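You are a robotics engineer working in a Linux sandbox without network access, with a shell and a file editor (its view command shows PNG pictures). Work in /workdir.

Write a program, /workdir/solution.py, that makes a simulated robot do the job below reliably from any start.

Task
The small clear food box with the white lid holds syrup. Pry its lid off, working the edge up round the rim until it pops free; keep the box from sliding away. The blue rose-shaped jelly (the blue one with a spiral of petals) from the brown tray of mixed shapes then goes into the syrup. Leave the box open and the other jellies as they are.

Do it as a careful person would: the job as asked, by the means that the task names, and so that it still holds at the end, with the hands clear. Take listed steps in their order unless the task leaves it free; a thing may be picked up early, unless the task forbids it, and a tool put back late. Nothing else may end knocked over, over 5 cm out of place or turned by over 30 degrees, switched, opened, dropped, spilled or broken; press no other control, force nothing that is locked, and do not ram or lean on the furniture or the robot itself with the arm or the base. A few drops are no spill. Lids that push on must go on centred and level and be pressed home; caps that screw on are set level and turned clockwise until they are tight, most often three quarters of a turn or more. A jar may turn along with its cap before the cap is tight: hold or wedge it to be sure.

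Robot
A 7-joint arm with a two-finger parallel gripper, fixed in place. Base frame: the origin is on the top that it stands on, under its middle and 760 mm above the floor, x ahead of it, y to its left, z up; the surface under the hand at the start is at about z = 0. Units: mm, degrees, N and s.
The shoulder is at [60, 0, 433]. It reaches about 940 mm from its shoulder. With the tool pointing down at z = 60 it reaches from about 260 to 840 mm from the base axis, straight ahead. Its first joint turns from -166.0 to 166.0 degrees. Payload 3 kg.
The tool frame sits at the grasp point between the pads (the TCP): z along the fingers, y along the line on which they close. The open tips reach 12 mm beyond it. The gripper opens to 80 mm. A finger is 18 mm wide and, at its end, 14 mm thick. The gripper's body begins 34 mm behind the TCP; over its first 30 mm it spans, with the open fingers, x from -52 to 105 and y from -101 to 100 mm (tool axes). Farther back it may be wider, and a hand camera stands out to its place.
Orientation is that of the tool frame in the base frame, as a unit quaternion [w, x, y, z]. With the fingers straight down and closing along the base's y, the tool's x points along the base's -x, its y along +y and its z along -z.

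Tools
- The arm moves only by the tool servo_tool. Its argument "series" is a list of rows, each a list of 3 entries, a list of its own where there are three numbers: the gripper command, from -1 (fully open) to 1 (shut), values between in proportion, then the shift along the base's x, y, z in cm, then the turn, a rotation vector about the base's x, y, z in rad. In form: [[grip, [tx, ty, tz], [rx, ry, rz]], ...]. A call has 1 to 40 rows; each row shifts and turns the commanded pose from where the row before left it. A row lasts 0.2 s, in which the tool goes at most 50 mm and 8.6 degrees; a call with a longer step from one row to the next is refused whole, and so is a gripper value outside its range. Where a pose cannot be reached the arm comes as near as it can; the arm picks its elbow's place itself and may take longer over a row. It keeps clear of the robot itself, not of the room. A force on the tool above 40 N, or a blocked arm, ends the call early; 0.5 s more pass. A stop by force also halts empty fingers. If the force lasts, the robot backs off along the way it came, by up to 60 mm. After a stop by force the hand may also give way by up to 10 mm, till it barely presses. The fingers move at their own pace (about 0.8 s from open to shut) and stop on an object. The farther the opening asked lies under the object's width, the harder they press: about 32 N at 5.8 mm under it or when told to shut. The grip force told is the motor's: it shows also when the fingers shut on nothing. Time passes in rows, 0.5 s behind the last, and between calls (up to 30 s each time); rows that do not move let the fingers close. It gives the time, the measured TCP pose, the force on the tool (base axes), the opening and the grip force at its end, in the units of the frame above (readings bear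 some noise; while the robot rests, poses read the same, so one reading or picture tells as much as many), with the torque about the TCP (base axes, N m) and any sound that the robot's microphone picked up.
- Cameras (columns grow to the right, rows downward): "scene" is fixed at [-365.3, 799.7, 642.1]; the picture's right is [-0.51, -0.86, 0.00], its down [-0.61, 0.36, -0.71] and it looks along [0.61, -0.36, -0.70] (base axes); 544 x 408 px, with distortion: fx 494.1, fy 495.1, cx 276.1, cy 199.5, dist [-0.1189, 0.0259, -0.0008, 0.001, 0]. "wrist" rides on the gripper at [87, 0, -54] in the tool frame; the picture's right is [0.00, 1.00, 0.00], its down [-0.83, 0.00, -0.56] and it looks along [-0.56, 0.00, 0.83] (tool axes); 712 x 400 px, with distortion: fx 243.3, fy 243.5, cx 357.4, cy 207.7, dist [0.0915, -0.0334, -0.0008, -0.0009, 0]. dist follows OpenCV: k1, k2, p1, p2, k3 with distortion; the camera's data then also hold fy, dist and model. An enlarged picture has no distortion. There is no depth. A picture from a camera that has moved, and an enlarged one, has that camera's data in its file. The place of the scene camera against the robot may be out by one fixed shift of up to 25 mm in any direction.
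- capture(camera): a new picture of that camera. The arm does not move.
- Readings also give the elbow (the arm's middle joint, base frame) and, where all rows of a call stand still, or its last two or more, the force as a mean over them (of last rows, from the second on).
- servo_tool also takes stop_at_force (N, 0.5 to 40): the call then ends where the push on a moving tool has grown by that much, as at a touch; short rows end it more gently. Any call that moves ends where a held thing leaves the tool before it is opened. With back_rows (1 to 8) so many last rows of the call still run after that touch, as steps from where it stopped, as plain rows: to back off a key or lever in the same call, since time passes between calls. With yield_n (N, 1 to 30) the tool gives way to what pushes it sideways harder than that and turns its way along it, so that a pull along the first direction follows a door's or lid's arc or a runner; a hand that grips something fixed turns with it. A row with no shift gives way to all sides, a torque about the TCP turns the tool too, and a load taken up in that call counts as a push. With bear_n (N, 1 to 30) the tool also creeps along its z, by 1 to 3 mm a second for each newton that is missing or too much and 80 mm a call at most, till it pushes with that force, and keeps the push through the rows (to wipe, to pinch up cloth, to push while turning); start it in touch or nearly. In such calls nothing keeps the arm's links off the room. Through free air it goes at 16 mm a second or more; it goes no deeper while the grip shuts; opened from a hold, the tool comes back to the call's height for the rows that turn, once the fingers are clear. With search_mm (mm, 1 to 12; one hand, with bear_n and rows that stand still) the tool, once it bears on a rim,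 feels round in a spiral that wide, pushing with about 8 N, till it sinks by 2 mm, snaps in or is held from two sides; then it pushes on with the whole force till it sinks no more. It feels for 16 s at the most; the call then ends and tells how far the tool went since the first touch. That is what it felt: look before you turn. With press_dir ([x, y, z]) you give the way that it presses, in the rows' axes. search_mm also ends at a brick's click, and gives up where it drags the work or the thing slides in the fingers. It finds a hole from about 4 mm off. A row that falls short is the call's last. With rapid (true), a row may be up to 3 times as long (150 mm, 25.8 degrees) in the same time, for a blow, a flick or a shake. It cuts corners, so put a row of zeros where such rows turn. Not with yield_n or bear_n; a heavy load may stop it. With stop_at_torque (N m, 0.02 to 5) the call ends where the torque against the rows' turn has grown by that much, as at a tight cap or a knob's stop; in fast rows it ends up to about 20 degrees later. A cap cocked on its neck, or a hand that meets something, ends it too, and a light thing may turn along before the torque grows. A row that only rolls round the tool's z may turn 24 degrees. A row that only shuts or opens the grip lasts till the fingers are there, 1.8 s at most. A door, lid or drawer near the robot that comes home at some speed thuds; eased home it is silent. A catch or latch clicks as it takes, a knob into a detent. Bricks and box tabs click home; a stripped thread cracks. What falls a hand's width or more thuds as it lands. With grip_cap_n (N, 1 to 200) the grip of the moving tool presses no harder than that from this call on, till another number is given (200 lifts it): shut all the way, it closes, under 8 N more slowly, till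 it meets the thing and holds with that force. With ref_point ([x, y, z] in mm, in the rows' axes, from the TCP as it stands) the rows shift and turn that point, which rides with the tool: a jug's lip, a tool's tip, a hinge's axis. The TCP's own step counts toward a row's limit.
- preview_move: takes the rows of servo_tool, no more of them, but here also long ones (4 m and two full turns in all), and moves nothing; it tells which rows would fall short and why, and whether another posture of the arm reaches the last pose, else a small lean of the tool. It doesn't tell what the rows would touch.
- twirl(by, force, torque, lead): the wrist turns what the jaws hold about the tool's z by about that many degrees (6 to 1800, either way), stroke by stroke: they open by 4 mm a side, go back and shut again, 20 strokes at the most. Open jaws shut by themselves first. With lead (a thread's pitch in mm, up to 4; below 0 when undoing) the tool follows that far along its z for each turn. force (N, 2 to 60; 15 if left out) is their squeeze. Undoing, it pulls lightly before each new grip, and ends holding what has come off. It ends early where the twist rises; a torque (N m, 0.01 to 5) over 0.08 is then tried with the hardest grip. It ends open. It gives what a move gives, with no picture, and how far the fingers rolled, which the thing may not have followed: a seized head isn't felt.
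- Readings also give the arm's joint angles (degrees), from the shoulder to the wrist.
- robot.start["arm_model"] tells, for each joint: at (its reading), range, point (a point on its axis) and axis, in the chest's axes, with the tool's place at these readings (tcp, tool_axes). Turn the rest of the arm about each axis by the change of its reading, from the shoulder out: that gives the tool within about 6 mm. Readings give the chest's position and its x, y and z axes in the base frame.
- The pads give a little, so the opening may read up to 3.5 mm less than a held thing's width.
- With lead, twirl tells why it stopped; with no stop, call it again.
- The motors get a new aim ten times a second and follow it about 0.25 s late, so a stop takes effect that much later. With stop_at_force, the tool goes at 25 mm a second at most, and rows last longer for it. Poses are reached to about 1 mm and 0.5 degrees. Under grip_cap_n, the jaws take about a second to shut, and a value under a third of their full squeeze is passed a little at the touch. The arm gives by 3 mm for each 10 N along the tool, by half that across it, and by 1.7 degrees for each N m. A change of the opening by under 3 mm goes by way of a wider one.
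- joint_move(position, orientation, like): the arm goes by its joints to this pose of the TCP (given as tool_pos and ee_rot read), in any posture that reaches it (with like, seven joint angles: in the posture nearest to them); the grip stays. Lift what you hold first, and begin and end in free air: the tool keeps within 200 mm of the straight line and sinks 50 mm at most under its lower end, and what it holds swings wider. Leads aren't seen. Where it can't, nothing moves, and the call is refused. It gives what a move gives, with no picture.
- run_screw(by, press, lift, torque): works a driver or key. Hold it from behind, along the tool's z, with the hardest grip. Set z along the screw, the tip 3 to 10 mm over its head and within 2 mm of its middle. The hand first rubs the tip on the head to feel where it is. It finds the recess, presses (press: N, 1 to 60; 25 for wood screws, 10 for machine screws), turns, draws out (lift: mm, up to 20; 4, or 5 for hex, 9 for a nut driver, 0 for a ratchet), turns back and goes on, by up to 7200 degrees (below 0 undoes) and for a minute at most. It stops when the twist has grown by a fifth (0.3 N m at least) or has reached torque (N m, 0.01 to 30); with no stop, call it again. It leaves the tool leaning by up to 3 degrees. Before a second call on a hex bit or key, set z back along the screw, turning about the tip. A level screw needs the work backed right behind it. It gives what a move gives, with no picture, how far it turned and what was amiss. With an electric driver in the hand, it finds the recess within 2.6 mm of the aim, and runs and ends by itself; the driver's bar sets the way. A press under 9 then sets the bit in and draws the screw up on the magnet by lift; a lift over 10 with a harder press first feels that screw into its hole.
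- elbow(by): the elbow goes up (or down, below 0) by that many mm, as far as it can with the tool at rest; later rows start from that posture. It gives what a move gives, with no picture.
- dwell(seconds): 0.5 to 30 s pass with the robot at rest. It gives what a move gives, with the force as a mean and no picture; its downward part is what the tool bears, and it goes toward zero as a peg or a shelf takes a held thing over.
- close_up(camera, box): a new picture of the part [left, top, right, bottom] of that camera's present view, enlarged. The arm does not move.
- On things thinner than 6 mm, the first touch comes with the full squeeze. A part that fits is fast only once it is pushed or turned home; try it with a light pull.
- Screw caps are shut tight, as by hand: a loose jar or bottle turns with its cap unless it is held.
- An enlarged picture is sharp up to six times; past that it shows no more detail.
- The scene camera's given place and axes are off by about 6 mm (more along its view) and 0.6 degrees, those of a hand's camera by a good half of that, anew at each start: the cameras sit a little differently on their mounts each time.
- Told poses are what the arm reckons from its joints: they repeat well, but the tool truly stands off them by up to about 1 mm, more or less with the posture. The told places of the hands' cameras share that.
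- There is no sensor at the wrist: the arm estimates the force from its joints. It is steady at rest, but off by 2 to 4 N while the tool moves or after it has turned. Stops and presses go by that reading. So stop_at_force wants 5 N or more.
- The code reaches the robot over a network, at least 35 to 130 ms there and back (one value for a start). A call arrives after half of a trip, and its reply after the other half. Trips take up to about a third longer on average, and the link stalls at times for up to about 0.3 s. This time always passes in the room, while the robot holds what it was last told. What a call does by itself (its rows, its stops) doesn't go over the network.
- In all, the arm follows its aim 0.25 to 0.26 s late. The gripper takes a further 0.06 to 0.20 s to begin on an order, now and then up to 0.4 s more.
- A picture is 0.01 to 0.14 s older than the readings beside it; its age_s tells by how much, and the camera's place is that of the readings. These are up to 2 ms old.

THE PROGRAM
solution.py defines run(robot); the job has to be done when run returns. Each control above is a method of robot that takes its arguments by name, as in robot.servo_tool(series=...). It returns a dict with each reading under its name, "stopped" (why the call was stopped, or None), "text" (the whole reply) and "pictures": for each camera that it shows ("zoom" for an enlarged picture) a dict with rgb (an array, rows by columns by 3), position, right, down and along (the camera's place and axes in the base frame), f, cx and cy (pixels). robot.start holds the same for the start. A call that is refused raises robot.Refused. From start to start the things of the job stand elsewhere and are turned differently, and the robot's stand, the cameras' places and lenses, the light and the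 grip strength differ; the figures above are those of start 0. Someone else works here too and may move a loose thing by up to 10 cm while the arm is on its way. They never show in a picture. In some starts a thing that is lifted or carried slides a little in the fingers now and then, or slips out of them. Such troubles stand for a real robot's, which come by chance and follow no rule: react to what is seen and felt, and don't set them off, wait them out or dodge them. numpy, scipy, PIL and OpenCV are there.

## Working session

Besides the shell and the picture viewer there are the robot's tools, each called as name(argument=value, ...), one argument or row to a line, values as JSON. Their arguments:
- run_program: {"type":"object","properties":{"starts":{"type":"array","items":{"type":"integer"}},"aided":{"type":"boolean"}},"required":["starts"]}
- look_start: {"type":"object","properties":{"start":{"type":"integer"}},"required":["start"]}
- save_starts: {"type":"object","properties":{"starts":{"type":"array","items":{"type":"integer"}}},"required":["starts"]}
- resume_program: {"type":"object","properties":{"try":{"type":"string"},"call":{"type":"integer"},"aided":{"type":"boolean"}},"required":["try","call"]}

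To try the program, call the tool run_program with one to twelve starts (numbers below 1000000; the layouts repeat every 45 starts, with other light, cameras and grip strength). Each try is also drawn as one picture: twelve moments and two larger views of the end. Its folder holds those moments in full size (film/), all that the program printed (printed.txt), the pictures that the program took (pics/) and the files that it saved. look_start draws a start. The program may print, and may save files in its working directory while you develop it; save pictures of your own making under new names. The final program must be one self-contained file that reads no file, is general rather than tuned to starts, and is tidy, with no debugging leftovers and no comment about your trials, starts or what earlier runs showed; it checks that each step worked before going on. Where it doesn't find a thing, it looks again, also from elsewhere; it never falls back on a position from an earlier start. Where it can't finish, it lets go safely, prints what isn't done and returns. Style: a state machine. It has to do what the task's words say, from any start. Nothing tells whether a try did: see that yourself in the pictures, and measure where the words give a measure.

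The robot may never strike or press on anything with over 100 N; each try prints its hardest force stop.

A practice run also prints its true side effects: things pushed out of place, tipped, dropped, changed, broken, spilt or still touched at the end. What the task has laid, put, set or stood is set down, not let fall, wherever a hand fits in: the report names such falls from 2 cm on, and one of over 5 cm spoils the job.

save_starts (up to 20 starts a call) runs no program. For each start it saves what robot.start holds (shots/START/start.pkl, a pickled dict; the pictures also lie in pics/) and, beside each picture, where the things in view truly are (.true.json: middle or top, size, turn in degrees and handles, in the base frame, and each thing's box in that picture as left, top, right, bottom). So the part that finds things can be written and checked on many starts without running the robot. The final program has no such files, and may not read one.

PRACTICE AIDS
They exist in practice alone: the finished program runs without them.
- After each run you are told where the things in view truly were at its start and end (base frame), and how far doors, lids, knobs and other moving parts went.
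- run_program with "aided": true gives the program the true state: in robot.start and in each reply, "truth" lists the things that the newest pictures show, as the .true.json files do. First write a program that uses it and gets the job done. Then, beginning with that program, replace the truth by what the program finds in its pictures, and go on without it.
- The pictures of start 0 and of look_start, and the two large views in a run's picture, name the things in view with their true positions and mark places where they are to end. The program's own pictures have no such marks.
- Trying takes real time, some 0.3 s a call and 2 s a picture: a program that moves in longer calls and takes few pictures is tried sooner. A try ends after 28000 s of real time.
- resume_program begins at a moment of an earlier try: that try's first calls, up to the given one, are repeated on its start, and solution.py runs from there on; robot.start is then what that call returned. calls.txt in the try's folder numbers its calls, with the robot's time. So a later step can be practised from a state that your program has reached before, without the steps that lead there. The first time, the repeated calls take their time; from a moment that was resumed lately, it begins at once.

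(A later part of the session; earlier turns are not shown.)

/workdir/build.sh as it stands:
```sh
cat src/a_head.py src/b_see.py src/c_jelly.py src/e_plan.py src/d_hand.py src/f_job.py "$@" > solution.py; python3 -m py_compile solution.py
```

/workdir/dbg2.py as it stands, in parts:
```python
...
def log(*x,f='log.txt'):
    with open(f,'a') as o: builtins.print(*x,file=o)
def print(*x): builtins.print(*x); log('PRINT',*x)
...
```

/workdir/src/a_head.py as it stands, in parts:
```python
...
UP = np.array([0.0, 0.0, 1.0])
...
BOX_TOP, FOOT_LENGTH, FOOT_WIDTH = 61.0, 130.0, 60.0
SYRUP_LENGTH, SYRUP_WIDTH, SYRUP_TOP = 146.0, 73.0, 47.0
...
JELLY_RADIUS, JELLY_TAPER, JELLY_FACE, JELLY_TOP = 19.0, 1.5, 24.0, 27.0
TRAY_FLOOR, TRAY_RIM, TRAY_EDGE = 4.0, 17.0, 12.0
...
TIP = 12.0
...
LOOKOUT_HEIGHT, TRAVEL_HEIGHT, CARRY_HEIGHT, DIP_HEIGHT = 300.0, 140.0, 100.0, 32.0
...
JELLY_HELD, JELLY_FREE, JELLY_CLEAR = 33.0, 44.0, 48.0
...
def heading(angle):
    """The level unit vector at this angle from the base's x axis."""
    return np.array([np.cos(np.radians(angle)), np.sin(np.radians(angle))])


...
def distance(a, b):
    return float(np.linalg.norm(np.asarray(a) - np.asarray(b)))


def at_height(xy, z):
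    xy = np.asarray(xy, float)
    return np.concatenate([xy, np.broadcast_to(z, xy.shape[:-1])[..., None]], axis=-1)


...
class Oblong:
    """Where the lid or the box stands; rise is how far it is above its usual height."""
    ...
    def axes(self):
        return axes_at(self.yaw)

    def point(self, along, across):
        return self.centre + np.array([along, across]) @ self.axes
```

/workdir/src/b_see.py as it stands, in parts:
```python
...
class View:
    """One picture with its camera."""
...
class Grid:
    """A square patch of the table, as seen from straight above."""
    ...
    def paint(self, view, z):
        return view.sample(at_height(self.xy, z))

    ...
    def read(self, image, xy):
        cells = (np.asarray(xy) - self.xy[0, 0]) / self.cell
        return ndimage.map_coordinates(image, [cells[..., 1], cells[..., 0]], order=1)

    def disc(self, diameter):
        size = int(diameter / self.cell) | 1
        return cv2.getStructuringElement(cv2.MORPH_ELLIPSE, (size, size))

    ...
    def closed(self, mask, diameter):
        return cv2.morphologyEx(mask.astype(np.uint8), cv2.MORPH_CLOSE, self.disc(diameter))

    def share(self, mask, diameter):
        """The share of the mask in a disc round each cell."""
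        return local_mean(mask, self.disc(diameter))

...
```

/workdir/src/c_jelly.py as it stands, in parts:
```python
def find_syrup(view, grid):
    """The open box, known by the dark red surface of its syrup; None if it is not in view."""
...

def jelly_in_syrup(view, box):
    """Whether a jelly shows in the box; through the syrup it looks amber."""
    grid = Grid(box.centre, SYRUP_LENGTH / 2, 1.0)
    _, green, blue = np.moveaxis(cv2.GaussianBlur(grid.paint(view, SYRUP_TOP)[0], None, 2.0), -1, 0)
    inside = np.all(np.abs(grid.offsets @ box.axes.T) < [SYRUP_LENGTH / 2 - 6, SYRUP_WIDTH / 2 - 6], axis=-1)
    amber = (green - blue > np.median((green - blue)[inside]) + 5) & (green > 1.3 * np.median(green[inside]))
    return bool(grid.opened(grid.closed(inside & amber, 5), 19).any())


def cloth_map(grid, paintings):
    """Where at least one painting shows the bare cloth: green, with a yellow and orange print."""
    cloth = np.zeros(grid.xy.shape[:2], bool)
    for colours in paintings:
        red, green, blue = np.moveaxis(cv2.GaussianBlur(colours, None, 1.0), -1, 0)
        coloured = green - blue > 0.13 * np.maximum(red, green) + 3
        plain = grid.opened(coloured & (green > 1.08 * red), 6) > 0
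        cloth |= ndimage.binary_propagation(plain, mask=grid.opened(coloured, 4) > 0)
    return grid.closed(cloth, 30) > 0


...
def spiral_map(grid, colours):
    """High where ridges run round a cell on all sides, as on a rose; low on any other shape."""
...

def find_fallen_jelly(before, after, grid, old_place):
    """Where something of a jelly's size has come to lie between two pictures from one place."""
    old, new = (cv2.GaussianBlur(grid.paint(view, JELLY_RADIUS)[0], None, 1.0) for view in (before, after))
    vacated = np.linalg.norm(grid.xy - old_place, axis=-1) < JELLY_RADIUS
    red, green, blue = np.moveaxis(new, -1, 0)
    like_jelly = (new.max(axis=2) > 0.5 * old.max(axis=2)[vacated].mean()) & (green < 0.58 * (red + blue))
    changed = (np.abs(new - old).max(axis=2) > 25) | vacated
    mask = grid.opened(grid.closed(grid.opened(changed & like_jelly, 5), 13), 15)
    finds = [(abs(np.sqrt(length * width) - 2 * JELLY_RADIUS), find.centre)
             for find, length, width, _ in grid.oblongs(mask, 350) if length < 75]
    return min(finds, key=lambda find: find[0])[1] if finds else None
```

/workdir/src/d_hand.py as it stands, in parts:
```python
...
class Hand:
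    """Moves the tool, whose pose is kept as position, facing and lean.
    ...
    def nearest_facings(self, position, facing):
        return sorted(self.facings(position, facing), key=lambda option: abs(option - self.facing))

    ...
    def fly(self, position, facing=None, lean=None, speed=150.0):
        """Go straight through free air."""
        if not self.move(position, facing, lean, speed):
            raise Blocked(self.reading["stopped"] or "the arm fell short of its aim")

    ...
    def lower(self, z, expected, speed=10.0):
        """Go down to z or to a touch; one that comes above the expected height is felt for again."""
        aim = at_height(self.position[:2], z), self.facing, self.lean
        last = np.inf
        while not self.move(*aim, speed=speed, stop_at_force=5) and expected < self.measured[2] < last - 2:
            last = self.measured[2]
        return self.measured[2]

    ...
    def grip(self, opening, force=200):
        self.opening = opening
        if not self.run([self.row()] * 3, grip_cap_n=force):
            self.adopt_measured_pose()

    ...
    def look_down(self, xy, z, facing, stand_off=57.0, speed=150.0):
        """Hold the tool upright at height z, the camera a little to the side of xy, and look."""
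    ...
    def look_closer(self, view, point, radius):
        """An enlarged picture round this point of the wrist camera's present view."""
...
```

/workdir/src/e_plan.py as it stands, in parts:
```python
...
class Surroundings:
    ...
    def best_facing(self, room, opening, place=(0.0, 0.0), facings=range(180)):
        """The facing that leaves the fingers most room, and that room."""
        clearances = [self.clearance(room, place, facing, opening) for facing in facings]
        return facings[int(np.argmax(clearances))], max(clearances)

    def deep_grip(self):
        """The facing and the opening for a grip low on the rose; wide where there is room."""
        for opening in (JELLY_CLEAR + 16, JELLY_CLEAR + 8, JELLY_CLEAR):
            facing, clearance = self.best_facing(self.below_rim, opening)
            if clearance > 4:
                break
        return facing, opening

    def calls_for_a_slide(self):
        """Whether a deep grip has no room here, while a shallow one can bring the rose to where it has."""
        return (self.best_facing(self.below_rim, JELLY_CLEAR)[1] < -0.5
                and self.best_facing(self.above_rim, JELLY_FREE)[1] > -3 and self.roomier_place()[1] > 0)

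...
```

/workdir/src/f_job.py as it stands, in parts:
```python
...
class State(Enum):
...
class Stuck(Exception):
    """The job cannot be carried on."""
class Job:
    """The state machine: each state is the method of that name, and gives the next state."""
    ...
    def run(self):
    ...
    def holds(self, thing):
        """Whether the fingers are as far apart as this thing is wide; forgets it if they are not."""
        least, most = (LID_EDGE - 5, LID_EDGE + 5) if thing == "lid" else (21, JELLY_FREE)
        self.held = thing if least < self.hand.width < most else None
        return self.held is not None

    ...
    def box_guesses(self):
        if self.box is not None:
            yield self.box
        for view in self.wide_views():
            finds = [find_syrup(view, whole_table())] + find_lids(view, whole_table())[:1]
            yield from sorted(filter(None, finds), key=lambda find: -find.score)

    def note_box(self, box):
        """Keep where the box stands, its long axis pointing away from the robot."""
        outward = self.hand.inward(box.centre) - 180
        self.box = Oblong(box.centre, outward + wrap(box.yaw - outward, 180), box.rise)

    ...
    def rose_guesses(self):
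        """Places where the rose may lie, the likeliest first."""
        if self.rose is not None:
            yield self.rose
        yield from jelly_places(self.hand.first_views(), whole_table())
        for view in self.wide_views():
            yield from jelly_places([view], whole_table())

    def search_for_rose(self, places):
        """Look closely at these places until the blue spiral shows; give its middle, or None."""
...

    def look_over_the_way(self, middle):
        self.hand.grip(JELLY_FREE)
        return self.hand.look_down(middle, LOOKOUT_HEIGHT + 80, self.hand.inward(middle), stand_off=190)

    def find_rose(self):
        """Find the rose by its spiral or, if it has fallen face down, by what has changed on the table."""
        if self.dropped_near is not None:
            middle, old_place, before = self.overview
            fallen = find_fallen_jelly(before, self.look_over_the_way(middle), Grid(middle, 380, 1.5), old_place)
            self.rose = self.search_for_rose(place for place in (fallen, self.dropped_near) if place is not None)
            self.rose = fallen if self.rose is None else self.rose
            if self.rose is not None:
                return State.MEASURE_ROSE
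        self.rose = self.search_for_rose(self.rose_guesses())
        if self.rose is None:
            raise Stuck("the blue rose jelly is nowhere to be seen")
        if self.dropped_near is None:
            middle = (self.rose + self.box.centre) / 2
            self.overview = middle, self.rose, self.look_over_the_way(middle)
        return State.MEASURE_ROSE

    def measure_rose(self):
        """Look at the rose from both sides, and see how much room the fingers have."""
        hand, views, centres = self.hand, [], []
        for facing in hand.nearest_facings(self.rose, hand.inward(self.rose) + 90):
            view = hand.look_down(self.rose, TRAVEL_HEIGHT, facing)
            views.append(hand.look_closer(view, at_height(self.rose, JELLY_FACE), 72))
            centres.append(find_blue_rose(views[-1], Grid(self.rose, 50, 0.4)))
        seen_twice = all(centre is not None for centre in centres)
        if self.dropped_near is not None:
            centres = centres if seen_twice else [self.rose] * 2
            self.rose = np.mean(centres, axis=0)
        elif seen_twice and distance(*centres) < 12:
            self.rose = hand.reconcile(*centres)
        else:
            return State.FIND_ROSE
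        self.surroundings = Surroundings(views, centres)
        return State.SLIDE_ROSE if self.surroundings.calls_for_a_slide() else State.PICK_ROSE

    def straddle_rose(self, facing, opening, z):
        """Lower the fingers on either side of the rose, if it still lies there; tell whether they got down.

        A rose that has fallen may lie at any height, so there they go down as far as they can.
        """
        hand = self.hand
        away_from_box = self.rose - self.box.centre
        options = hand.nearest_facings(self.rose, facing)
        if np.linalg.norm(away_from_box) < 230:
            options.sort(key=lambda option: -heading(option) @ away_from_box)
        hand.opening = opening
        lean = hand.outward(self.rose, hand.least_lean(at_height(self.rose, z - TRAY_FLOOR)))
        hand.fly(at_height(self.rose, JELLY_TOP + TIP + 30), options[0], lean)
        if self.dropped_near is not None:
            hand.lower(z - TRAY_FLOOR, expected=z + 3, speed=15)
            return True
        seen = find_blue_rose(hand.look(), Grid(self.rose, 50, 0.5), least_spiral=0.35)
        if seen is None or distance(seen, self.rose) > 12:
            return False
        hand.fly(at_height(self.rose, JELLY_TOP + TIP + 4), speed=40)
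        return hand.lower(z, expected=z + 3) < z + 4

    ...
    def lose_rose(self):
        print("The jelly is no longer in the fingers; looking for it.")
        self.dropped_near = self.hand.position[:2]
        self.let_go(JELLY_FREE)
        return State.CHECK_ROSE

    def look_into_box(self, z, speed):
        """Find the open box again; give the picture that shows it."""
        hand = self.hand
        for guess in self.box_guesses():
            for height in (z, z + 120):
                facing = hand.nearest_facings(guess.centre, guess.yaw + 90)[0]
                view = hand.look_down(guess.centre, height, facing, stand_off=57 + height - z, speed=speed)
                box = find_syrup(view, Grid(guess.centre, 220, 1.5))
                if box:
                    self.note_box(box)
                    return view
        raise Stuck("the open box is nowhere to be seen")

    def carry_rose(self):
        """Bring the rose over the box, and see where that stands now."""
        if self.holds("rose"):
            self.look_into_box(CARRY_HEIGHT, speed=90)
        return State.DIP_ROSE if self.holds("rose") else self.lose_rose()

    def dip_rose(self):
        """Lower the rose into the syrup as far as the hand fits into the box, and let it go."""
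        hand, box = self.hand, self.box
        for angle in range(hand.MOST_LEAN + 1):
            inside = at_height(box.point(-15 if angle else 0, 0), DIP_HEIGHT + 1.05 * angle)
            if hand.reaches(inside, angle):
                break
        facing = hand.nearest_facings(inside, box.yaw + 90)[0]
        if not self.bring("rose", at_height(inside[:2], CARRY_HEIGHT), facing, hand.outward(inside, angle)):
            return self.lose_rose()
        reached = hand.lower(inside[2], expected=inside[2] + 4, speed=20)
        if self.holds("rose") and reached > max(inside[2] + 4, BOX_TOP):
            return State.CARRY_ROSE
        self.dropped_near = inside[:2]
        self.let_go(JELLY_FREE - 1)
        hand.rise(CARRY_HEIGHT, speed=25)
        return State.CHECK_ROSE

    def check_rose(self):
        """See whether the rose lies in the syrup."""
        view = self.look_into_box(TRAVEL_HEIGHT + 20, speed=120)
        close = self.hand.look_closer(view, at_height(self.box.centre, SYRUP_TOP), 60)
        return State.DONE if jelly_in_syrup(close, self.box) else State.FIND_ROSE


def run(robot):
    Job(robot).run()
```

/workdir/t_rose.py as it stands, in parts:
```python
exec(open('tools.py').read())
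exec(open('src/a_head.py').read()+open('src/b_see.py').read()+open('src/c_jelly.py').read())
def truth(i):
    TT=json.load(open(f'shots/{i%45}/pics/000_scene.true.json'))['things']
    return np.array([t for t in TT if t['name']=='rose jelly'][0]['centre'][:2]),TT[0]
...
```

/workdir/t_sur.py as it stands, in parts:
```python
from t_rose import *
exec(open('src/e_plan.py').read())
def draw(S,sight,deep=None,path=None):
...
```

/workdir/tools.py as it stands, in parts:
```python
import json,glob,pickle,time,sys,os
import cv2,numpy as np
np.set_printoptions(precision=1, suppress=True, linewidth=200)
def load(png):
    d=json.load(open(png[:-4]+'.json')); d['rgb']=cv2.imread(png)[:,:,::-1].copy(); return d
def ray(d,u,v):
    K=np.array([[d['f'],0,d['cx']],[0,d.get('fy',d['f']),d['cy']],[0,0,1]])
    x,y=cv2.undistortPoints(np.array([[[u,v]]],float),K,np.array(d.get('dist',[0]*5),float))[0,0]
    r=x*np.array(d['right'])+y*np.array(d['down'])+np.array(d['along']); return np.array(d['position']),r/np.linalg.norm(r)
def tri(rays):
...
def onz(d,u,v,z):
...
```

View /workdir/v/a.png

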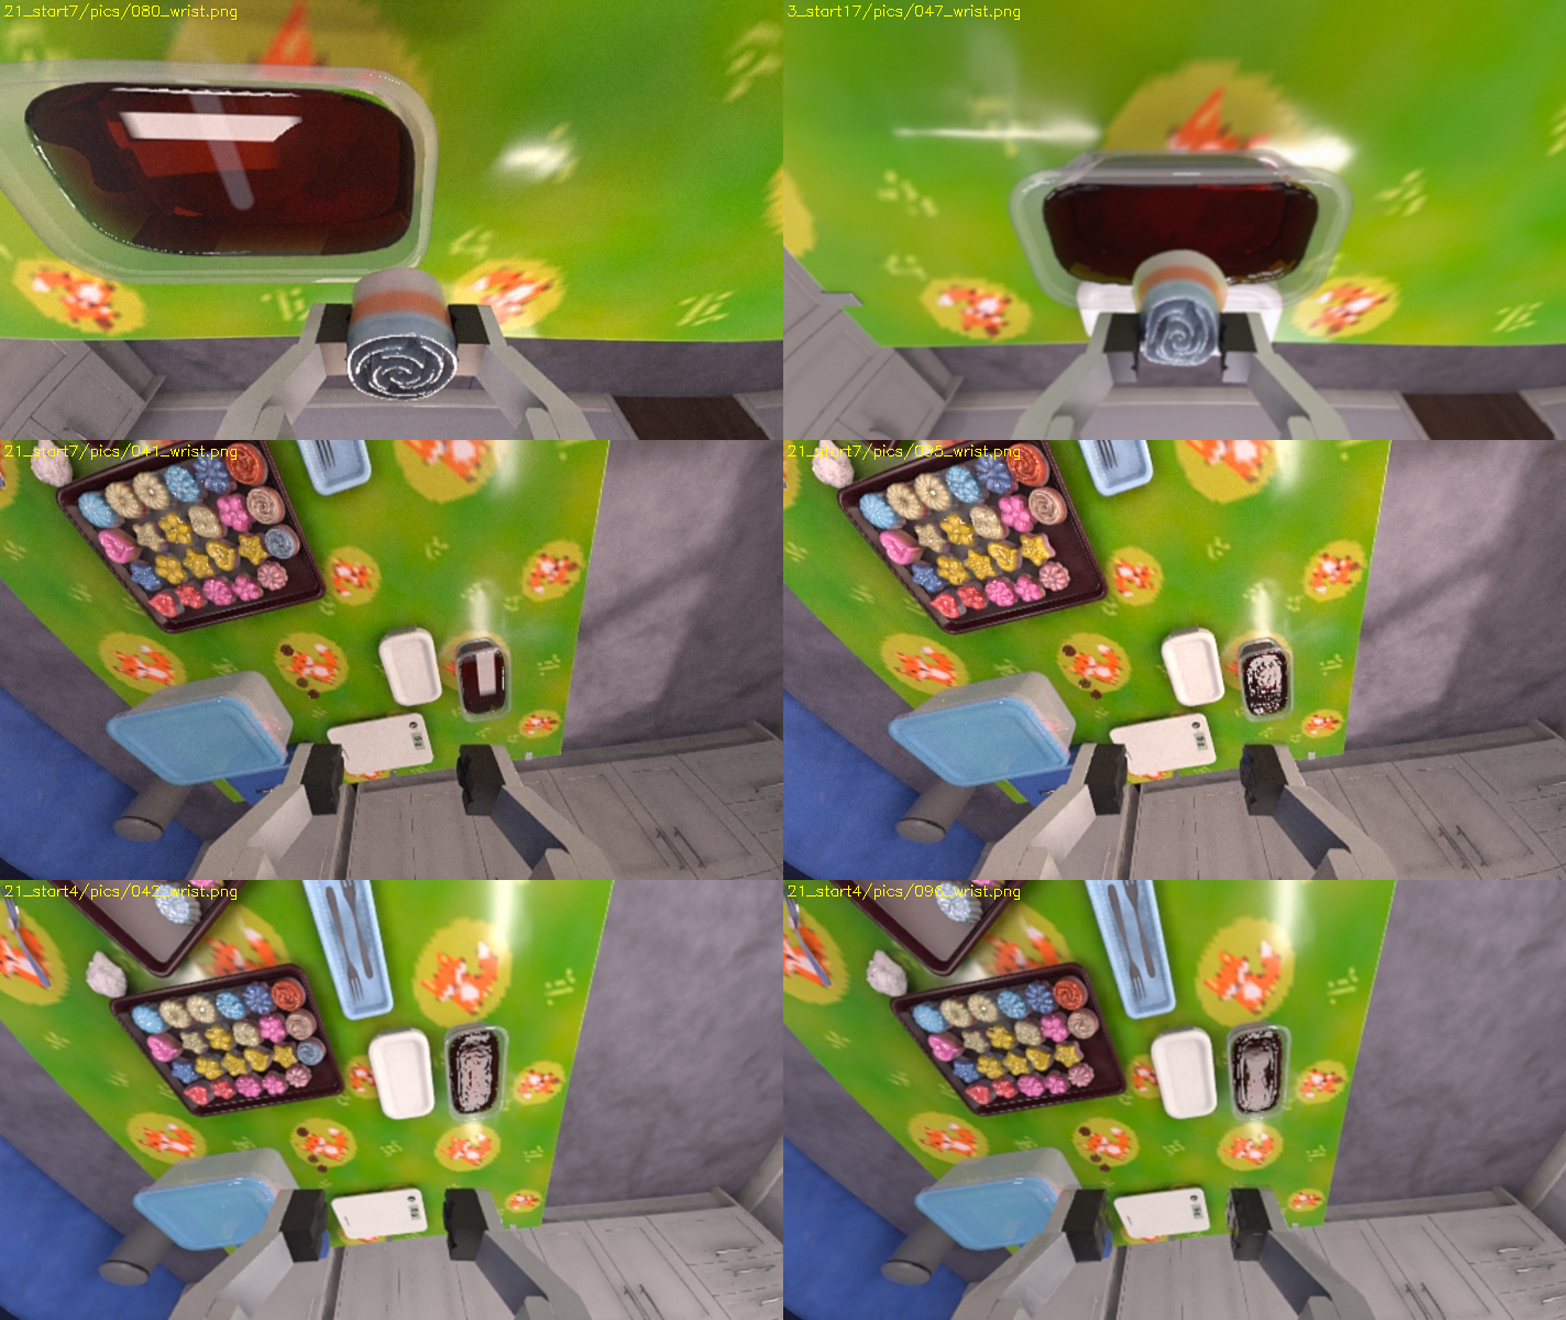

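```bash
cd /workdir && cp -r src src_bak_021 && python3 - <<'E'
import re
s=open('src/c_jelly.py').read()
a=s.index('def jelly_in_syrup'); b=s.index('def cloth_map')
s=s[:a]+s[b:]
a=s.index('def find_fallen_jelly')
s=s[:a]+'''def rose_in_syrup(view, box):
    """Whether the rose shows through the syrup: by its spiral or, tipped over, by its pale layers."""
    grid = Grid(box.centre, SYRUP_LENGTH / 2 + JELLY_RADIUS, 0.5)
    colours, _ = grid.paint(view, SYRUP_TOP)
    inside = np.all(np.abs(grid.offsets @ box.axes.T) < [SYRUP_LENGTH / 2 - 20, SYRUP_WIDTH / 2 - 16], axis=-1)
    amber = colours[..., 1] - colours[..., 2]
    layers = grid.share(amber > np.median(amber[inside]) + 18, 28)
    return spiral_map(grid, colours)[inside].max() > 0.47 or layers[inside].max() > 0.75


def new_and_pale(before, after, grid, z, brightness):
    """Where the later of two pictures from one place shows something new that is neither dark nor green."""
    (old, seen), (new, _) = grid.paint(before, z), grid.paint(after, z)
    old, new = cv2.GaussianBlur(old, None, 1.0), cv2.GaussianBlur(new, None, 1.0)
    slack = grid.disc(8)
    change = np.maximum(new - cv2.dilate(old, slack), cv2.erode(old, slack) - new).max(axis=2)
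    red, green, blue = np.moveaxis(new, -1, 0)
    return seen & (change > 12) & (new.max(axis=2) > 0.65 * brightness) & (green < 0.58 * (red + blue))


def find_fallen_jelly(befores, afters, grid, old_place, box):
    """Where, outside the box, something of a jelly's size has come to lie; None if nowhere.

    It must show as new from two places, whose lines of sight also give its height.
    """
    brightness = Grid(old_place, 11, 1.0).paint(befores[0], JELLY_FACE)[0].max(axis=2).mean()
    outside = np.any(np.abs((grid.xy - box.centre) @ box.axes.T) > [SYRUP_LENGTH / 2 + 8, SYRUP_WIDTH / 2 + 8], axis=-1)
    best, middle = 0.12, None
    for z in range(12, 50, 4):
        changes = [new_and_pale(*pair, grid, z, brightness) & outside for pair in zip(befores, afters)]
        score = np.prod([grid.share(grid.closed(change, 10), 2 * JELLY_RADIUS + 8) for change in changes], axis=0)
        score -= 2 * np.prod([grid.share(change, 4 * JELLY_RADIUS) for change in changes], axis=0)
        if score.max() > best:
            best, middle = score.max(), at_height(grid.xy.reshape(-1, 2)[score.argmax()], z)
    return middle


'''
open('src/c_jelly.py','w').write(s)
E
cat > t_in2.py <<'E'
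from t_rose import *
S=pickle.load(open('v/syrups.pkl','rb'))
POS={2,3,6,7,20,21,23,24,26,27,29,30,32,33,35,36,38,39,41,42,43,44,45,46,47,48,50,51,53,54,55,56,57,59,60}
for k,(p,c,y) in enumerate(S):
    view,box=View(load(p)),Oblong(c,y)
    grid = Grid(box.centre, SYRUP_LENGTH / 2 + JELLY_RADIUS, 0.5)
    colours, _ = grid.paint(view, SYRUP_TOP)
    inside = np.all(np.abs(grid.offsets @ box.axes.T) < [SYRUP_LENGTH / 2 - 20, SYRUP_WIDTH / 2 - 16], axis=-1)
    amber = colours[..., 1] - colours[..., 2]
    layers = grid.share(amber > np.median(amber[inside]) + 18, 28)
    print(k,'POS' if k in POS else 'neg',p[-8:-4],'%.2f %.2f'%(spiral_map(grid, colours)[inside].max(),layers[inside].max()),rose_in_syrup(view,box))
E
python3 t_in2.py | sort -k2,3 | awk '{printf "%s | ", $0; if(NR%4==0) print ""}'
```

```text
2 POS rist 0.54 0.57 True | 20 POS rist 0.58 0.24 True | 23 POS rist 0.51 0.11 True | 26 POS rist 0.43 0.13 False | 
29 POS rist 0.41 0.00 False | 32 POS rist 0.48 0.02 True | 35 POS rist 0.18 0.01 False | 38 POS rist 0.46 0.02 False | 
41 POS rist 0.31 0.02 False | 43 POS rist 0.52 0.06 True | 45 POS rist 0.59 0.02 True | 47 POS rist 0.51 0.13 True | 
50 POS rist 0.13 0.96 True | 53 POS rist 0.30 0.03 False | 55 POS rist 0.57 0.23 True | 56 POS rist 0.17 0.55 False | 
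59 POS rist 0.54 0.27 True | 6 POS rist 0.58 0.32 True | 21 POS zoom 0.65 0.43 True | 24 POS zoom 0.67 0.38 True | 
27 POS zoom 0.65 0.49 True | 3 POS zoom 0.62 0.95 True | 30 POS zoom 0.62 0.08 True | 33 POS zoom 0.64 0.22 True | 
36 POS zoom 0.20 0.20 False | 39 POS zoom 0.52 0.36 True | 42 POS zoom 0.42 0.27 False | 44 POS zoom 0.65 0.37 True | 
46 POS zoom 0.66 0.23 True | 48 POS zoom 0.66 0.40 True | 51 POS zoom 0.16 0.94 True | 54 POS zoom 0.31 0.27 False | 
57 POS zoom 0.17 0.56 False | 60 POS zoom 0.64 0.48 True | 7 POS zoom 0.67 0.37 True | 0 neg rist 0.21 0.18 False | 
1 neg rist 0.15 0.37 False | 11 neg rist 0.12 0.00 False | 12 neg rist 0.36 0.11 False | 13 neg rist 0.13 0.31 False | 
15 neg rist 0.15 0.03 False | 16 neg rist 0.12 0.00 False | 17 neg rist 0.14 0.00 False | 19 neg rist 0.10 0.16 False | 
22 neg rist 0.15 0.19 False | 25 neg rist 0.07 0.11 False | 28 neg rist 0.13 0.30 False | 31 neg rist 0.11 0.22 False | 
34 neg rist 0.14 0.03 False | 37 neg rist 0.13 0.22 False | 4 neg rist 0.14 0.03 False | 40 neg rist 0.11 0.22 False | 
49 neg rist 0.13 0.00 False | 5 neg rist 0.11 0.32 False | 52 neg rist 0.16 0.08 False | 58 neg rist 0.23 0.30 False | 
8 neg rist 0.32 0.22 False | 9 neg rist 0.32 0.25 False | 10 neg zoom 0.37 0.24 False | 14 neg zoom 0.14 0.35 False | 
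18 neg zoom 0.11 0.00 False | 
```

```bash
cd /workdir && for t in 10 13; do sed "s/+ 18, 28/+ $t, 28/" t_in2.py > /tmp/t.py; PYTHONPATH=. python3 /tmp/t.py | awk '$2=="neg"||$3=="zoom"{print $2,$3,$5}' | sort | awk '{printf "%s ", ($1$2!=p? "\n"$1" "$2": ":"") $3; p=$1$2}'; done
```

```text
Traceback (most recent call last):
  File "/tmp/t.py", line 1, in <module>
    from t_rose import *
  File "/workdir/t_rose.py", line 1, in <module>
    exec(open('tools.py').read())
    ~~~~^^^^^^^^^^^^^^^^^^^^^^^^^
  File "<string>", line 2, in <module>
ModuleNotFoundError: No module named 'cv2'
Traceback (most recent call last):
  File "/tmp/t.py", line 1, in <module>
    from t_rose import *
  File "/workdir/t_rose.py", line 1, in <module>
    exec(open('tools.py').read())
    ~~~~^^^^^^^^^^^^^^^^^^^^^^^^^
  File "<string>", line 2, in <module>
ModuleNotFoundError: No module named 'cv2'
```

```bash
cd /workdir && for t in 10 13; do sed "s/+ 18, 28/+ $t, 28/" t_in2.py > t_tmp.py; python3 t_tmp.py | awk '$2=="neg"||$3=="zoom"{print $2,$3,$5}' | sort | awk '{printf "%s ", ($1$2!=p? "\n"$1" "$2": ":"") $3; p=$1$2}'; done
```

```text
POS zoom: 0.49 0.50 0.57 0.59 0.59 0.62 0.64 0.67 0.72 0.74 0.76 0.79 0.80 0.82 0.87 0.96 1.00 
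neg rist: 0.11 0.14 0.15 0.15 0.18 0.22 0.22 0.24 0.24 0.26 0.27 0.28 0.29 0.30 0.32 0.33 0.35 0.35 0.36 0.38 0.43 0.61 0.74 
neg zoom: 0.13 0.33 0.44 
POS zoom: 0.32 0.36 0.42 0.44 0.44 0.45 0.51 0.58 0.59 0.61 0.62 0.62 0.64 0.66 0.69 0.95 1.00 
neg rist: 0.06 0.07 0.07 0.12 0.12 0.13 0.16 0.16 0.17 0.19 0.22 0.25 0.25 0.26 0.27 0.28 0.28 0.30 0.33 0.34 0.38 0.38 0.52 
neg zoom: 0.10 0.29 0.41 
```

```bash
cd /workdir && python3 - <<'E'
s=open('src/c_jelly.py').read()
s=s.replace("+ 18, 28)","+ 13, 28)").replace("layers[inside].max() > 0.75","layers[inside].max() > 0.7")
s=s.replace("best, middle = score.max(), at_height(grid.xy.reshape(-1, 2)[score.argmax()], z)","best, middle = score.max(), grid.xy.reshape(-1, 2)[score.argmax()]")
s=s.replace("It must show as new from two places, whose lines of sight also give its height.","It must show as new from two places, and lies where their lines of sight cross.")
s=s.replace("    outside = np.any(np.abs((grid.xy - box.centre) @ box.axes.T) > [SYRUP_LENGTH / 2 + 8, SYRUP_WIDTH / 2 + 8], axis=-1)\n","    outside = ~box.covers(grid.xy, SYRUP_LENGTH + 16, SYRUP_WIDTH + 16)\n")
s=s.replace("np.all(np.abs(grid.offsets @ box.axes.T) < [SYRUP_LENGTH / 2 - 20, SYRUP_WIDTH / 2 - 16], axis=-1)","box.covers(grid.xy, SYRUP_LENGTH - 40, SYRUP_WIDTH - 32)")
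open('src/c_jelly.py','w').write(s)
s=open('src/a_head.py').read()
s=s.replace('''        return self.centre + np.array([along, across]) @ self.axes
''','''        return self.centre + np.array([along, across]) @ self.axes

    def covers(self, points, length, width):
        return np.all(np.abs((points - self.centre) @ self.axes.T) < [length / 2, width / 2], axis=-1)
''')
open('src/a_head.py','w').write(s)
s=open('src/e_plan.py').read()
a=s.index('    def deep_grip'); b=s.index('    def calls_for_a_slide')
s=s[:a]+'''    def deep_grip(self):
        """The facing and the opening for a grip low on the rose.

        It is wide where there is room, and where the rose lies on top of what surrounds it.
        """
        grips = [(*self.best_facing(self.below_rim, JELLY_CLEAR + spare), JELLY_CLEAR + spare) for spare in (16, 8, 0)]
        fallback = grips[0] if grips[-1][1] < -10 else grips[-1]
        facing, _, opening = next((grip for grip in grips if grip[1] > 4), fallback)
        return facing, opening

'''+s[b:]
open('src/e_plan.py','w').write(s)
s=open('src/f_job.py').read()
a=s.index('    def look_over_the_way'); b=s.index('    def measure_rose')
s=s[:a]+'''    def look_over_the_way(self, middle):
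        """Two pictures of the way from the tray to the box, from places that can be taken up again."""
        facing = self.hand.inward(middle)
        self.hand.grip(JELLY_FREE)
        return [self.hand.look_down(middle + aside * heading(facing + 90), LOOKOUT_HEIGHT + 60, facing, stand_off=180)
                for aside in (-110, 110)]

    def find_rose(self):
        """Find the rose by its spiral or, if it has fallen and tipped over, by what has changed on the table."""
        if self.dropped_near is not None:
            middle, old_place, befores = self.overview
            afters = self.look_over_the_way(middle)
            fallen = find_fallen_jelly(befores, afters, Grid(middle, 360, 2.0), old_place, self.box)
            self.rose = self.search_for_rose(place for place in (fallen, self.dropped_near) if place is not None)
            self.rose = fallen if self.rose is None else self.rose
            if self.rose is not None:
                return State.MEASURE_ROSE
        self.rose = self.search_for_rose(self.rose_guesses())
        if self.rose is None:
            raise Stuck("the blue rose jelly is nowhere to be seen")
        if self.dropped_near is None:
            middle = (self.rose + self.box.centre) / 2
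            self.overview = middle, self.rose, self.look_over_the_way(middle)
        return State.MEASURE_ROSE

'''+s[b:]
a=s.index('    def look_into_box'); b=s.index('    def dip_rose')
s=s[:a]+'''    def carry_rose(self):
        """Bring the rose over the box, and see where that stands now."""
        hand = self.hand
        for guess in self.box_guesses():
            for higher in (0, 120):
                if not self.holds("rose"):
                    return self.lose_rose()
                facing = hand.nearest_facings(guess.centre, guess.yaw + 90)[0]
                view = hand.look_down(guess.centre, CARRY_HEIGHT + higher, facing, stand_off=57 + higher, speed=90)
                box = find_syrup(view, Grid(guess.centre, 220, 1.5))
                if box:
                    self.note_box(box)
                    return State.DIP_ROSE
        raise Stuck("the open box is nowhere to be seen")

'''+s[b:]
a=s.index('    def check_rose'); b=s.index('def run(robot)')
s=s[:a]+'''    def check_rose(self):
        """See whether the rose lies in the syrup, from several sides, as light may glint on it."""
        hand = self.hand
        inward = hand.inward(self.box.centre)
        for facing in hand.nearest_facings(self.box.centre, inward + 90) + [inward]:
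            view = hand.look_down(self.box.centre, TRAVEL_HEIGHT + 20, facing)
            self.note_box(find_syrup(view, Grid(self.box.centre, 220, 1.5)) or self.box)
            if rose_in_syrup(hand.look_closer(view, at_height(self.box.centre, SYRUP_TOP), 60), self.box):
                return State.DONE
        return State.FIND_ROSE


'''+s[b:]
open('src/f_job.py','w').write(s)
E
cat > mkfault.py <<'E'
import sys,pickle,numpy as np
# usage: mkfault.py start:STATE:frac:tilt ...
T={}
for a in sys.argv[1:]:
    s,st,fr,ti=a.split(':')
    d=pickle.load(open(f'shots/{s}/start.pkl','rb'))
    T[tuple(np.round(d['pictures']['scene']['position']).astype(int).tolist())]=(st,float(fr),float(ti))
open('dbg3.py','w').write('''

FAULTS=%r
F=[None,None]
_init=Job.__init__
def _init2(self,robot):
    _init(self,robot); p=robot.start['pictures']['scene']['position']
    F[0]=next((v for k,v in FAULTS.items() if distance(k,p)<2),None); log('FAULT',F[0])
Job.__init__=_init2
_step3=Job.step
def _step4(self,state):
    F[1]=state.name; return _step3(self,state)
Job.step=_step4
_move=Hand.move
def _move2(self,position,facing=None,lean=None,speed=150.,**o):
    if F[0] and F[1].startswith(F[0][0]) and distance(position,self.position)>18 and self.opening==0:
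        st,fr,ti=F[0]; F[0]=None
        p=self.position+(position-self.position)*fr
        f=self.facing if facing is None else self.facing+(facing-self.facing)*fr
        _move(self,p,f,None,speed); l=self.lean
        if ti: _move(self,p,f,-ti*heading(f+90),speed)
        cap=3 if self.width>20 else 200
        self.grip(self.width+14,cap)
        if cap==200: _move(self,p+10*UP,f,l,speed)
        if ti: _move(self,p,f,l,speed)
        self.grip(0,cap); log('DROPPED at',p)
        self.reading=dict(self.reading,stopped='the held thing left the tool')
        return False
    return _move(self,position,facing,lean,speed,**o)
Hand.move=_move2
'''%T)
E
ls shots | tr '\n' ' '; python3 - <<'E'
import os; os.chdir('/workdir')
exec(open('t_rose.py').read().split("if __name__")[0])
for i in range(30):
    j,b=truth(i); print(i,j,b['centre'][:2],b['yaw'],round(distance(j,b['centre'][:2])),end=' | ')
E
```

```text
0 1 10 11 12 13 14 15 16 17 18 19 2 20 21 22 23 24 25 26 27 28 29 3 4 5 6 7 8 9 0 [258. 667.] [0.0, 654.0] -90.0 258 | 1 [308. 667.] [50.0, 615.0] -90.0 263 | 2 [258. 567.] [77.0, 680.0] -90.0 213 | 3 [654. 219.] [679.0, 608.0] -135.0 390 | 4 [308. 617.] [50.0, 694.0] -90.0 269 | 5 [258. 467.] [0.0, 780.0] -90.0 406 | 6 [308. 617.] [50.0, 552.0] -90.0 266 | 7 [ 617. -308.] [912.0, -50.0] 180.0 392 | 8 [618. 183.] [422.0, 540.0] -135.0 407 | 9 [689. 254.] [667.0, 597.0] -135.0 344 | 10 [258. 617.] [0.0, 673.0] -90.0 264 | 11 [308. 617.] [50.0, 605.0] -90.0 258 | 12 [689. 254.] [649.0, 579.0] -135.0 327 | 13 [308. 667.] [50.0, 851.0] -90.0 317 | 14 [308. 617.] [50.0, 538.0] -90.0 270 | 15 [618. 254.] [429.0, 603.0] -135.0 397 | 16 [308. 617.] [115.0, 730.0] -90.0 224 | 17 [512. 148.] [540.0, 540.0] -135.0 393 | 18 [654. 219.] [497.0, 535.0] -135.0 353 | 19 [308. 617.]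 [50.0, 602.0] -90.0 258 | 20 [308. 617.] [96.0, 730.0] -90.0 240 | 21 [ 617. -308.] [925.0, -50.0] 180.0 402 | 22 [258. 617.] [0.0, 544.0] -90.0 268 | 23 [258. 667.] [91.0, 780.0] -90.0 202 | 24 [308. 567.] [50.0, 646.0] -90.0 270 | 25 [618. 254.] [432.0, 600.0] -135.0 393 | 26 [258. 567.] [0.0, 563.0] -90.0 258 | 27 [654. 219.] [469.0, 563.0] -135.0 391 | 28 [308. 567.] [6.0, 680.0] -90.0 322 | 29 [654. 289.] [633.0, 633.0] -135.0 345 | 
```

```bash
cd /workdir && python3 - <<'E'
s=open('src/f_job.py').read()
s=s.replace('''        hand.fly(at_height(self.rose, JELLY_TOP + TIP + 30), options[0], lean)
        if self.dropped_near is not None:
            hand.lower(z - TRAY_FLOOR, expected=z + 3, speed=15)
            return True
''','''        if self.dropped_near is not None:
            hand.fly(at_height(self.rose, BOX_TOP + TIP + 15), options[0], lean)
            hand.lower(z - TRAY_FLOOR, expected=z + 3, speed=15)
            return True
        hand.fly(at_height(self.rose, JELLY_TOP + TIP + 30), options[0], lean)
''')
open('src/f_job.py','w').write(s)
E
python3 mkfault.py 10:CARRY:0.5:0 15:CARRY:0.4:60 11:PICK:0.8:0 22:LAY:0.2:0 25:LAY:0.55:0 29:PRY:1:0 && sh build.sh dbg2.py dbg3.py
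```

```text
(no output)
```

run_program(
  starts=[10,15,11,22,25,29],
  aided=true,
)

```text
start 10: the program ran to its end; ended at 175 s after 106 calls; force stops 0; side effects: none; picture: runs/022_start10/film.png
truly, at the start (base frame, mm): food box middle [0.0, 673.0, 30.0], turned -90.0 degrees; rose jelly middle [258.0, 617.0, 13.0]; barcode sticker middle [460.0, 245.0, 46.0], turned -118.0 degrees; blossom jelly middle [365.0, 330.0, 11.0]; blossom jelly middle [387.0, 292.0, 11.0]; blossom jelly middle [329.0, 306.0, 11.0]; blossom jelly middle [352.0, 372.0, 11.0]; blossom jelly middle [351.0, 267.0, 11.0]; blossom jelly middle [315.0, 347.0, 11.0]; blossom jelly middle [434.0, 309.0, 11.0]; leaf tray middle [335.0, 332.0, 9.0], turned -63.0 degrees; leaf jelly middle [279.0, 308.0, 13.0]; leaf jelly middle [293.0, 270.0, 13.0]; blossom jelly middle [300.0, 389.0, 11.0]; blossom jelly middle [347.0, 415.0, 11.0]; leaf jelly middle [313.0, 238.0, 13.0]
truly, at the end (base frame, mm): food box middle [1.0, 674.0, 30.0], turned -90.0 degrees; lid middle [119.0, 693.0, 13.0], turned -90.0 degrees; dessert fork middle [163.0, 492.0, 7.0], turned 92.0 degrees; fork tray middle [151.0, 480.0, 8.0], turned -89.0 degrees; dessert fork middle [140.0, 468.0, 7.0], turned -88.0 degrees; rose jelly middle [256.0, 573.0, 13.0]; daisy jelly middle [295.0, 655.0, 12.0]; rose jelly middle [257.0, 532.0, 13.0]; star jelly middle [300.0, 615.0, 13.0]; flower jelly middle [300.0, 572.0, 12.0]; daisy jelly middle [300.0, 529.0, 12.0]; flower jelly middle [340.0, 663.0, 12.0]; heart jelly middle [342.0, 613.0, 12.0]; swirl jelly middle [342.0, 573.0, 14.0]; coin middle [340.0, 785.0, 1.0], turned -10.0 degrees; dahlia jelly middle [342.0, 531.0, 13.0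]
truly, parts that move: kitchen scale tare button slides from 0 (shut) to 2 (open) mm: -0 at the start, -0 to -0 on the way, -0 at the end
CARRY_ROSE was hindered: the held thing left the tool
The jelly is no longer in the fingers; looking for it.
Done: the lid is off and the blue rose jelly is in the syrup.

start 15: the program ran to its end; ended at 193 s after 110 calls; force stops 0; side effects: none; picture: runs/022_start15/film.png
truly, at the start (base frame, mm): food box middle [429.0, 603.0, 30.0], turned -135.0 degrees; rose jelly middle [618.0, 254.0, 13.0]; blossom jelly middle [469.0, 23.0, 11.0]; blossom jelly middle [488.0, 63.0, 11.0]; blossom jelly middle [512.0, 14.0, 11.0]; blossom jelly middle [449.0, -16.0, 11.0]; blossom jelly middle [492.0, -25.0, 11.0]; blossom jelly middle [539.0, 49.0, 11.0]; leaf jelly middle [421.0, 55.0, 13.0]; leaf jelly middle [443.0, 85.0, 13.0]; leaf jelly middle [415.0, 20.0, 13.0]; leaf tray middle [472.0, -2.0, 9.0], turned -108.0 degrees; leaf jelly middle [398.0, -16.0, 13.0]; blossom jelly middle [481.0, -67.0, 11.0]; blossom jelly middle [437.0, -59.0, 11.0]; leaf jelly middle [379.0, 66.0, 13.0]
truly, at the end (base frame, mm): food box middle [433.0, 602.0, 30.0], turned -135.0 degrees; lid middle [506.0, 526.0, 13.0], turned -136.0 degrees; dessert fork middle [463.0, 233.0, 7.0], turned 47.0 degrees; fork tray middle [446.0, 233.0, 8.0], turned -134.0 degrees; dessert fork middle [430.0, 232.0, 7.0], turned -133.0 degrees
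truly, parts that move: kitchen scale tare button slides from 0 (shut) to 2 (open) mm: -0 at the start, -0 to -0 on the way, -0 at the end
CARRY_ROSE was hindered: the held thing left the tool
The jelly is no longer in the fingers; looking for it.
Done: the lid is off and the blue rose jelly is in the syrup.

start 11: the program ran to its end; ended at 174 s after 107 calls; force stops 0; side effects: none; picture: runs/022_start11/film.png
truly, at the start (base frame, mm): food box middle [50.0, 605.0, 30.0], turned -90.0 degrees; rose jelly middle [308.0, 617.0, 13.0]; lid middle [50.0, 605.0, 59.0], turned -90.0 degrees; dessert fork middle [190.0, 468.0, 7.0], turned -88.0 degrees; fork tray middle [201.0, 480.0, 8.0], turned -89.0 degrees; dessert fork middle [212.0, 492.0, 7.0], turned 92.0 degrees; rose jelly middle [307.0, 532.0, 13.0]; leaf jelly middle [258.0, 350.0, 13.0]; rose jelly middle [306.0, 573.0, 13.0]; leaf jelly middle [303.0, 373.0, 13.0]; leaf jelly middle [272.0, 314.0, 13.0]; daisy jelly middle [349.0, 529.0, 12.0]; leaf jelly middle [308.0, 337.0, 13.0]; flower jelly middle [349.0, 572.0, 12.0]; blossom jelly middle [350.0, 389.0, 11.0]; star jelly middle [350.0, 615.0, 13.0]
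truly, at the end (base frame, mm): food box middle [50.0, 605.0, 30.0], turned -90.0 degrees; lid middle [170.0, 700.0, 13.0], turned -90.0 degrees; dessert fork middle [212.0, 492.0, 7.0], turned 92.0 degrees; fork tray middle [201.0, 480.0, 8.0], turned -89.0 degrees; dessert fork middle [190.0, 468.0, 7.0], turned -88.0 degrees; rose jelly middle [306.0, 573.0, 13.0]; rose jelly middle [307.0, 532.0, 13.0]; flower jelly middle [350.0, 572.0, 12.0]; daisy jelly middle [346.0, 656.0, 12.0]; star jelly middle [354.0, 613.0, 13.0]; daisy jelly middle [350.0, 530.0, 12.0]; leaf jelly middle [258.0, 350.0, 13.0]; swirl jelly middle [392.0, 574.0, 14.0]; heart jelly middle [392.0, 614.0, 12.0]; flower jelly middle [391.0, 663.0, 12.0]; leaf jelly middle [303.0, 373.0, 13.0]
The jelly is no longer in the fingers; looking for it.
Done: the lid is off and the blue rose jelly is in the syrup.

start 22: the program ran to its end; ended at 134 s after 84 calls; force stops 0; side effects: none; picture: runs/022_start22/film.png
truly, at the start (base frame, mm): food box middle [0.0, 544.0, 30.0], turned -90.0 degrees; rose jelly middle [258.0, 617.0, 13.0]; leaf jelly middle [279.0, 308.0, 13.0]; blossom jelly middle [315.0, 347.0, 11.0]; blossom jelly middle [329.0, 306.0, 11.0]; leaf jelly middle [258.0, 336.0, 13.0]; leaf jelly middle [293.0, 270.0, 13.0]; blossom jelly middle [300.0, 389.0, 11.0]; leaf jelly middle [253.0, 373.0, 13.0]; leaf jelly middle [242.0, 284.0, 13.0]; blossom jelly middle [365.0, 330.0, 11.0]; blossom jelly middle [352.0, 372.0, 11.0]; leaf tray middle [335.0, 332.0, 9.0], turned -63.0 degrees; leaf jelly middle [222.0, 314.0, 13.0]; blossom jelly middle [351.0, 267.0, 11.0]; leaf jelly middle [255.0, 250.0, 13.0]
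truly, at the end (base frame, mm): food box middle [-3.0, 542.0, 30.0], turned -90.0 degrees; lid middle [-93.0, 561.0, 13.0], turned -90.0 degrees; dessert fork middle [140.0, 468.0, 7.0], turned -88.0 degrees; fork tray middle [151.0, 480.0, 8.0], turned -89.0 degrees; dessert fork middle [163.0, 492.0, 7.0], turned 92.0 degrees; rose jelly middle [257.0, 532.0, 13.0]; rose jelly middle [256.0, 573.0, 13.0]; leaf jelly middle [208.0, 350.0, 13.0]; daisy jelly middle [300.0, 529.0, 12.0]; flower jelly middle [300.0, 572.0, 12.0]; star jelly middle [300.0, 615.0, 13.0]; leaf jelly middle [253.0, 373.0, 13.0]; daisy jelly middle [295.0, 655.0, 12.0]; leaf jelly middle [222.0, 314.0, 13.0]; leaf jelly middle [258.0, 336.0, 13.0]; dahlia jelly middle [342.0, 531.0, 13.0]
The lid is no longer in the fingers; looking for it.
Done: the lid is off and the blue rose jelly is in the syrup.

start 25: the program ran to its end; ended at 139 s after 89 calls; force stops 0; side effects: none; picture: runs/022_start25/film.png
truly, at the start (base frame, mm): food box middle [432.0, 600.0, 30.0], turned -135.0 degrees; rose jelly middle [618.0, 254.0, 13.0]; lid middle [432.0, 600.0, 59.0], turned -135.0 degrees; dessert fork middle [430.0, 232.0, 7.0], turned -133.0 degrees; fork tray middle [446.0, 233.0, 8.0], turned -134.0 degrees; dessert fork middle [463.0, 233.0, 7.0], turned 47.0 degrees
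truly, at the end (base frame, mm): food box middle [430.0, 601.0, 30.0], turned -135.0 degrees; lid middle [498.0, 535.0, 13.0], turned -134.0 degrees; dessert fork middle [463.0, 233.0, 7.0], turned 47.0 degrees; fork tray middle [446.0, 233.0, 8.0], turned -134.0 degrees; kitchen scale tare button middle [823.0, 613.0, 19.0], slid to -0.0 (shut 0.0, open 2.0); dessert fork middle [430.0, 232.0, 7.0], turned -133.0 degrees; rose jelly middle [586.0, 224.0, 13.0]; daisy jelly middle [673.0, 255.0, 12.0]; rose jelly middle [557.0, 195.0, 13.0]; star jelly middle [647.0, 223.0, 13.0]
truly, parts that move: kitchen scale tare button slides from 0 (shut) to 2 (open) mm: -0 at the start, -0 to -0 on the way, -0 at the end
The lid is no longer in the fingers; looking for it.
Done: the lid is off and the blue rose jelly is in the syrup.

start 29: the program ran to its end; ended at 190 s after 104 calls; force stops 0; side effects: none; picture: runs/022_start29/film.png
truly, at the start (base frame, mm): food box middle [633.0, 633.0, 30.0], turned -135.0 degrees; rose jelly middle [654.0, 289.0, 13.0]; dessert fork middle [465.0, 267.0, 7.0], turned -133.0 degrees; fork tray middle [482.0, 268.0, 8.0], turned -134.0 degrees; dessert fork middle [498.0, 268.0, 7.0], turned 47.0 degrees; leaf jelly middle [430.0, 136.0, 13.0]
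truly, at the end (base frame, mm): food box middle [632.0, 633.0, 30.0], turned -135.0 degrees; lid middle [636.0, 630.0, 66.0], turned -135.0 degrees; kitchen scale tare button middle [858.0, 648.0, 19.0], slid to -0.0 (shut 0.0, open 2.0); daisy jelly middle [708.0, 290.0, 12.0]; coin middle [831.0, 350.0, 1.0], turned -55.0 degrees; coin middle [905.0, 431.0, 1.0], turned -135.0 degrees; coin middle [889.0, 401.0, 1.0], turned -95.0 degrees; kitchen scale middle [958.0, 626.0, 9.0], turned -135.0 degrees; star jelly middle [682.0, 258.0, 13.0]; flower jelly middle [745.0, 263.0, 12.0]; flower jelly middle [651.0, 228.0, 12.0]; rose jelly middle [593.0, 230.0, 13.0]; heart jelly middle [711.0, 227.0, 12.0]; fork tray middle [482.0, 268.0, 8.0], turned -134.0 degrees; dahlia jelly middle [772.0, 231.0, 13.0]; dessert fork middle [465.0, 267.0, 7.0], turned -133.0 degrees
truly, parts that move: kitchen scale tare button slides from 0 (shut) to 2 (open) mm: -0 at the start, -0 to -0 on the way, -0 at the end
The lid is no longer in the fingers; looking for it.
Not done: the lid is not off and the blue rose jelly is not seen in the syrup (no progress at FIND_BOX).
```

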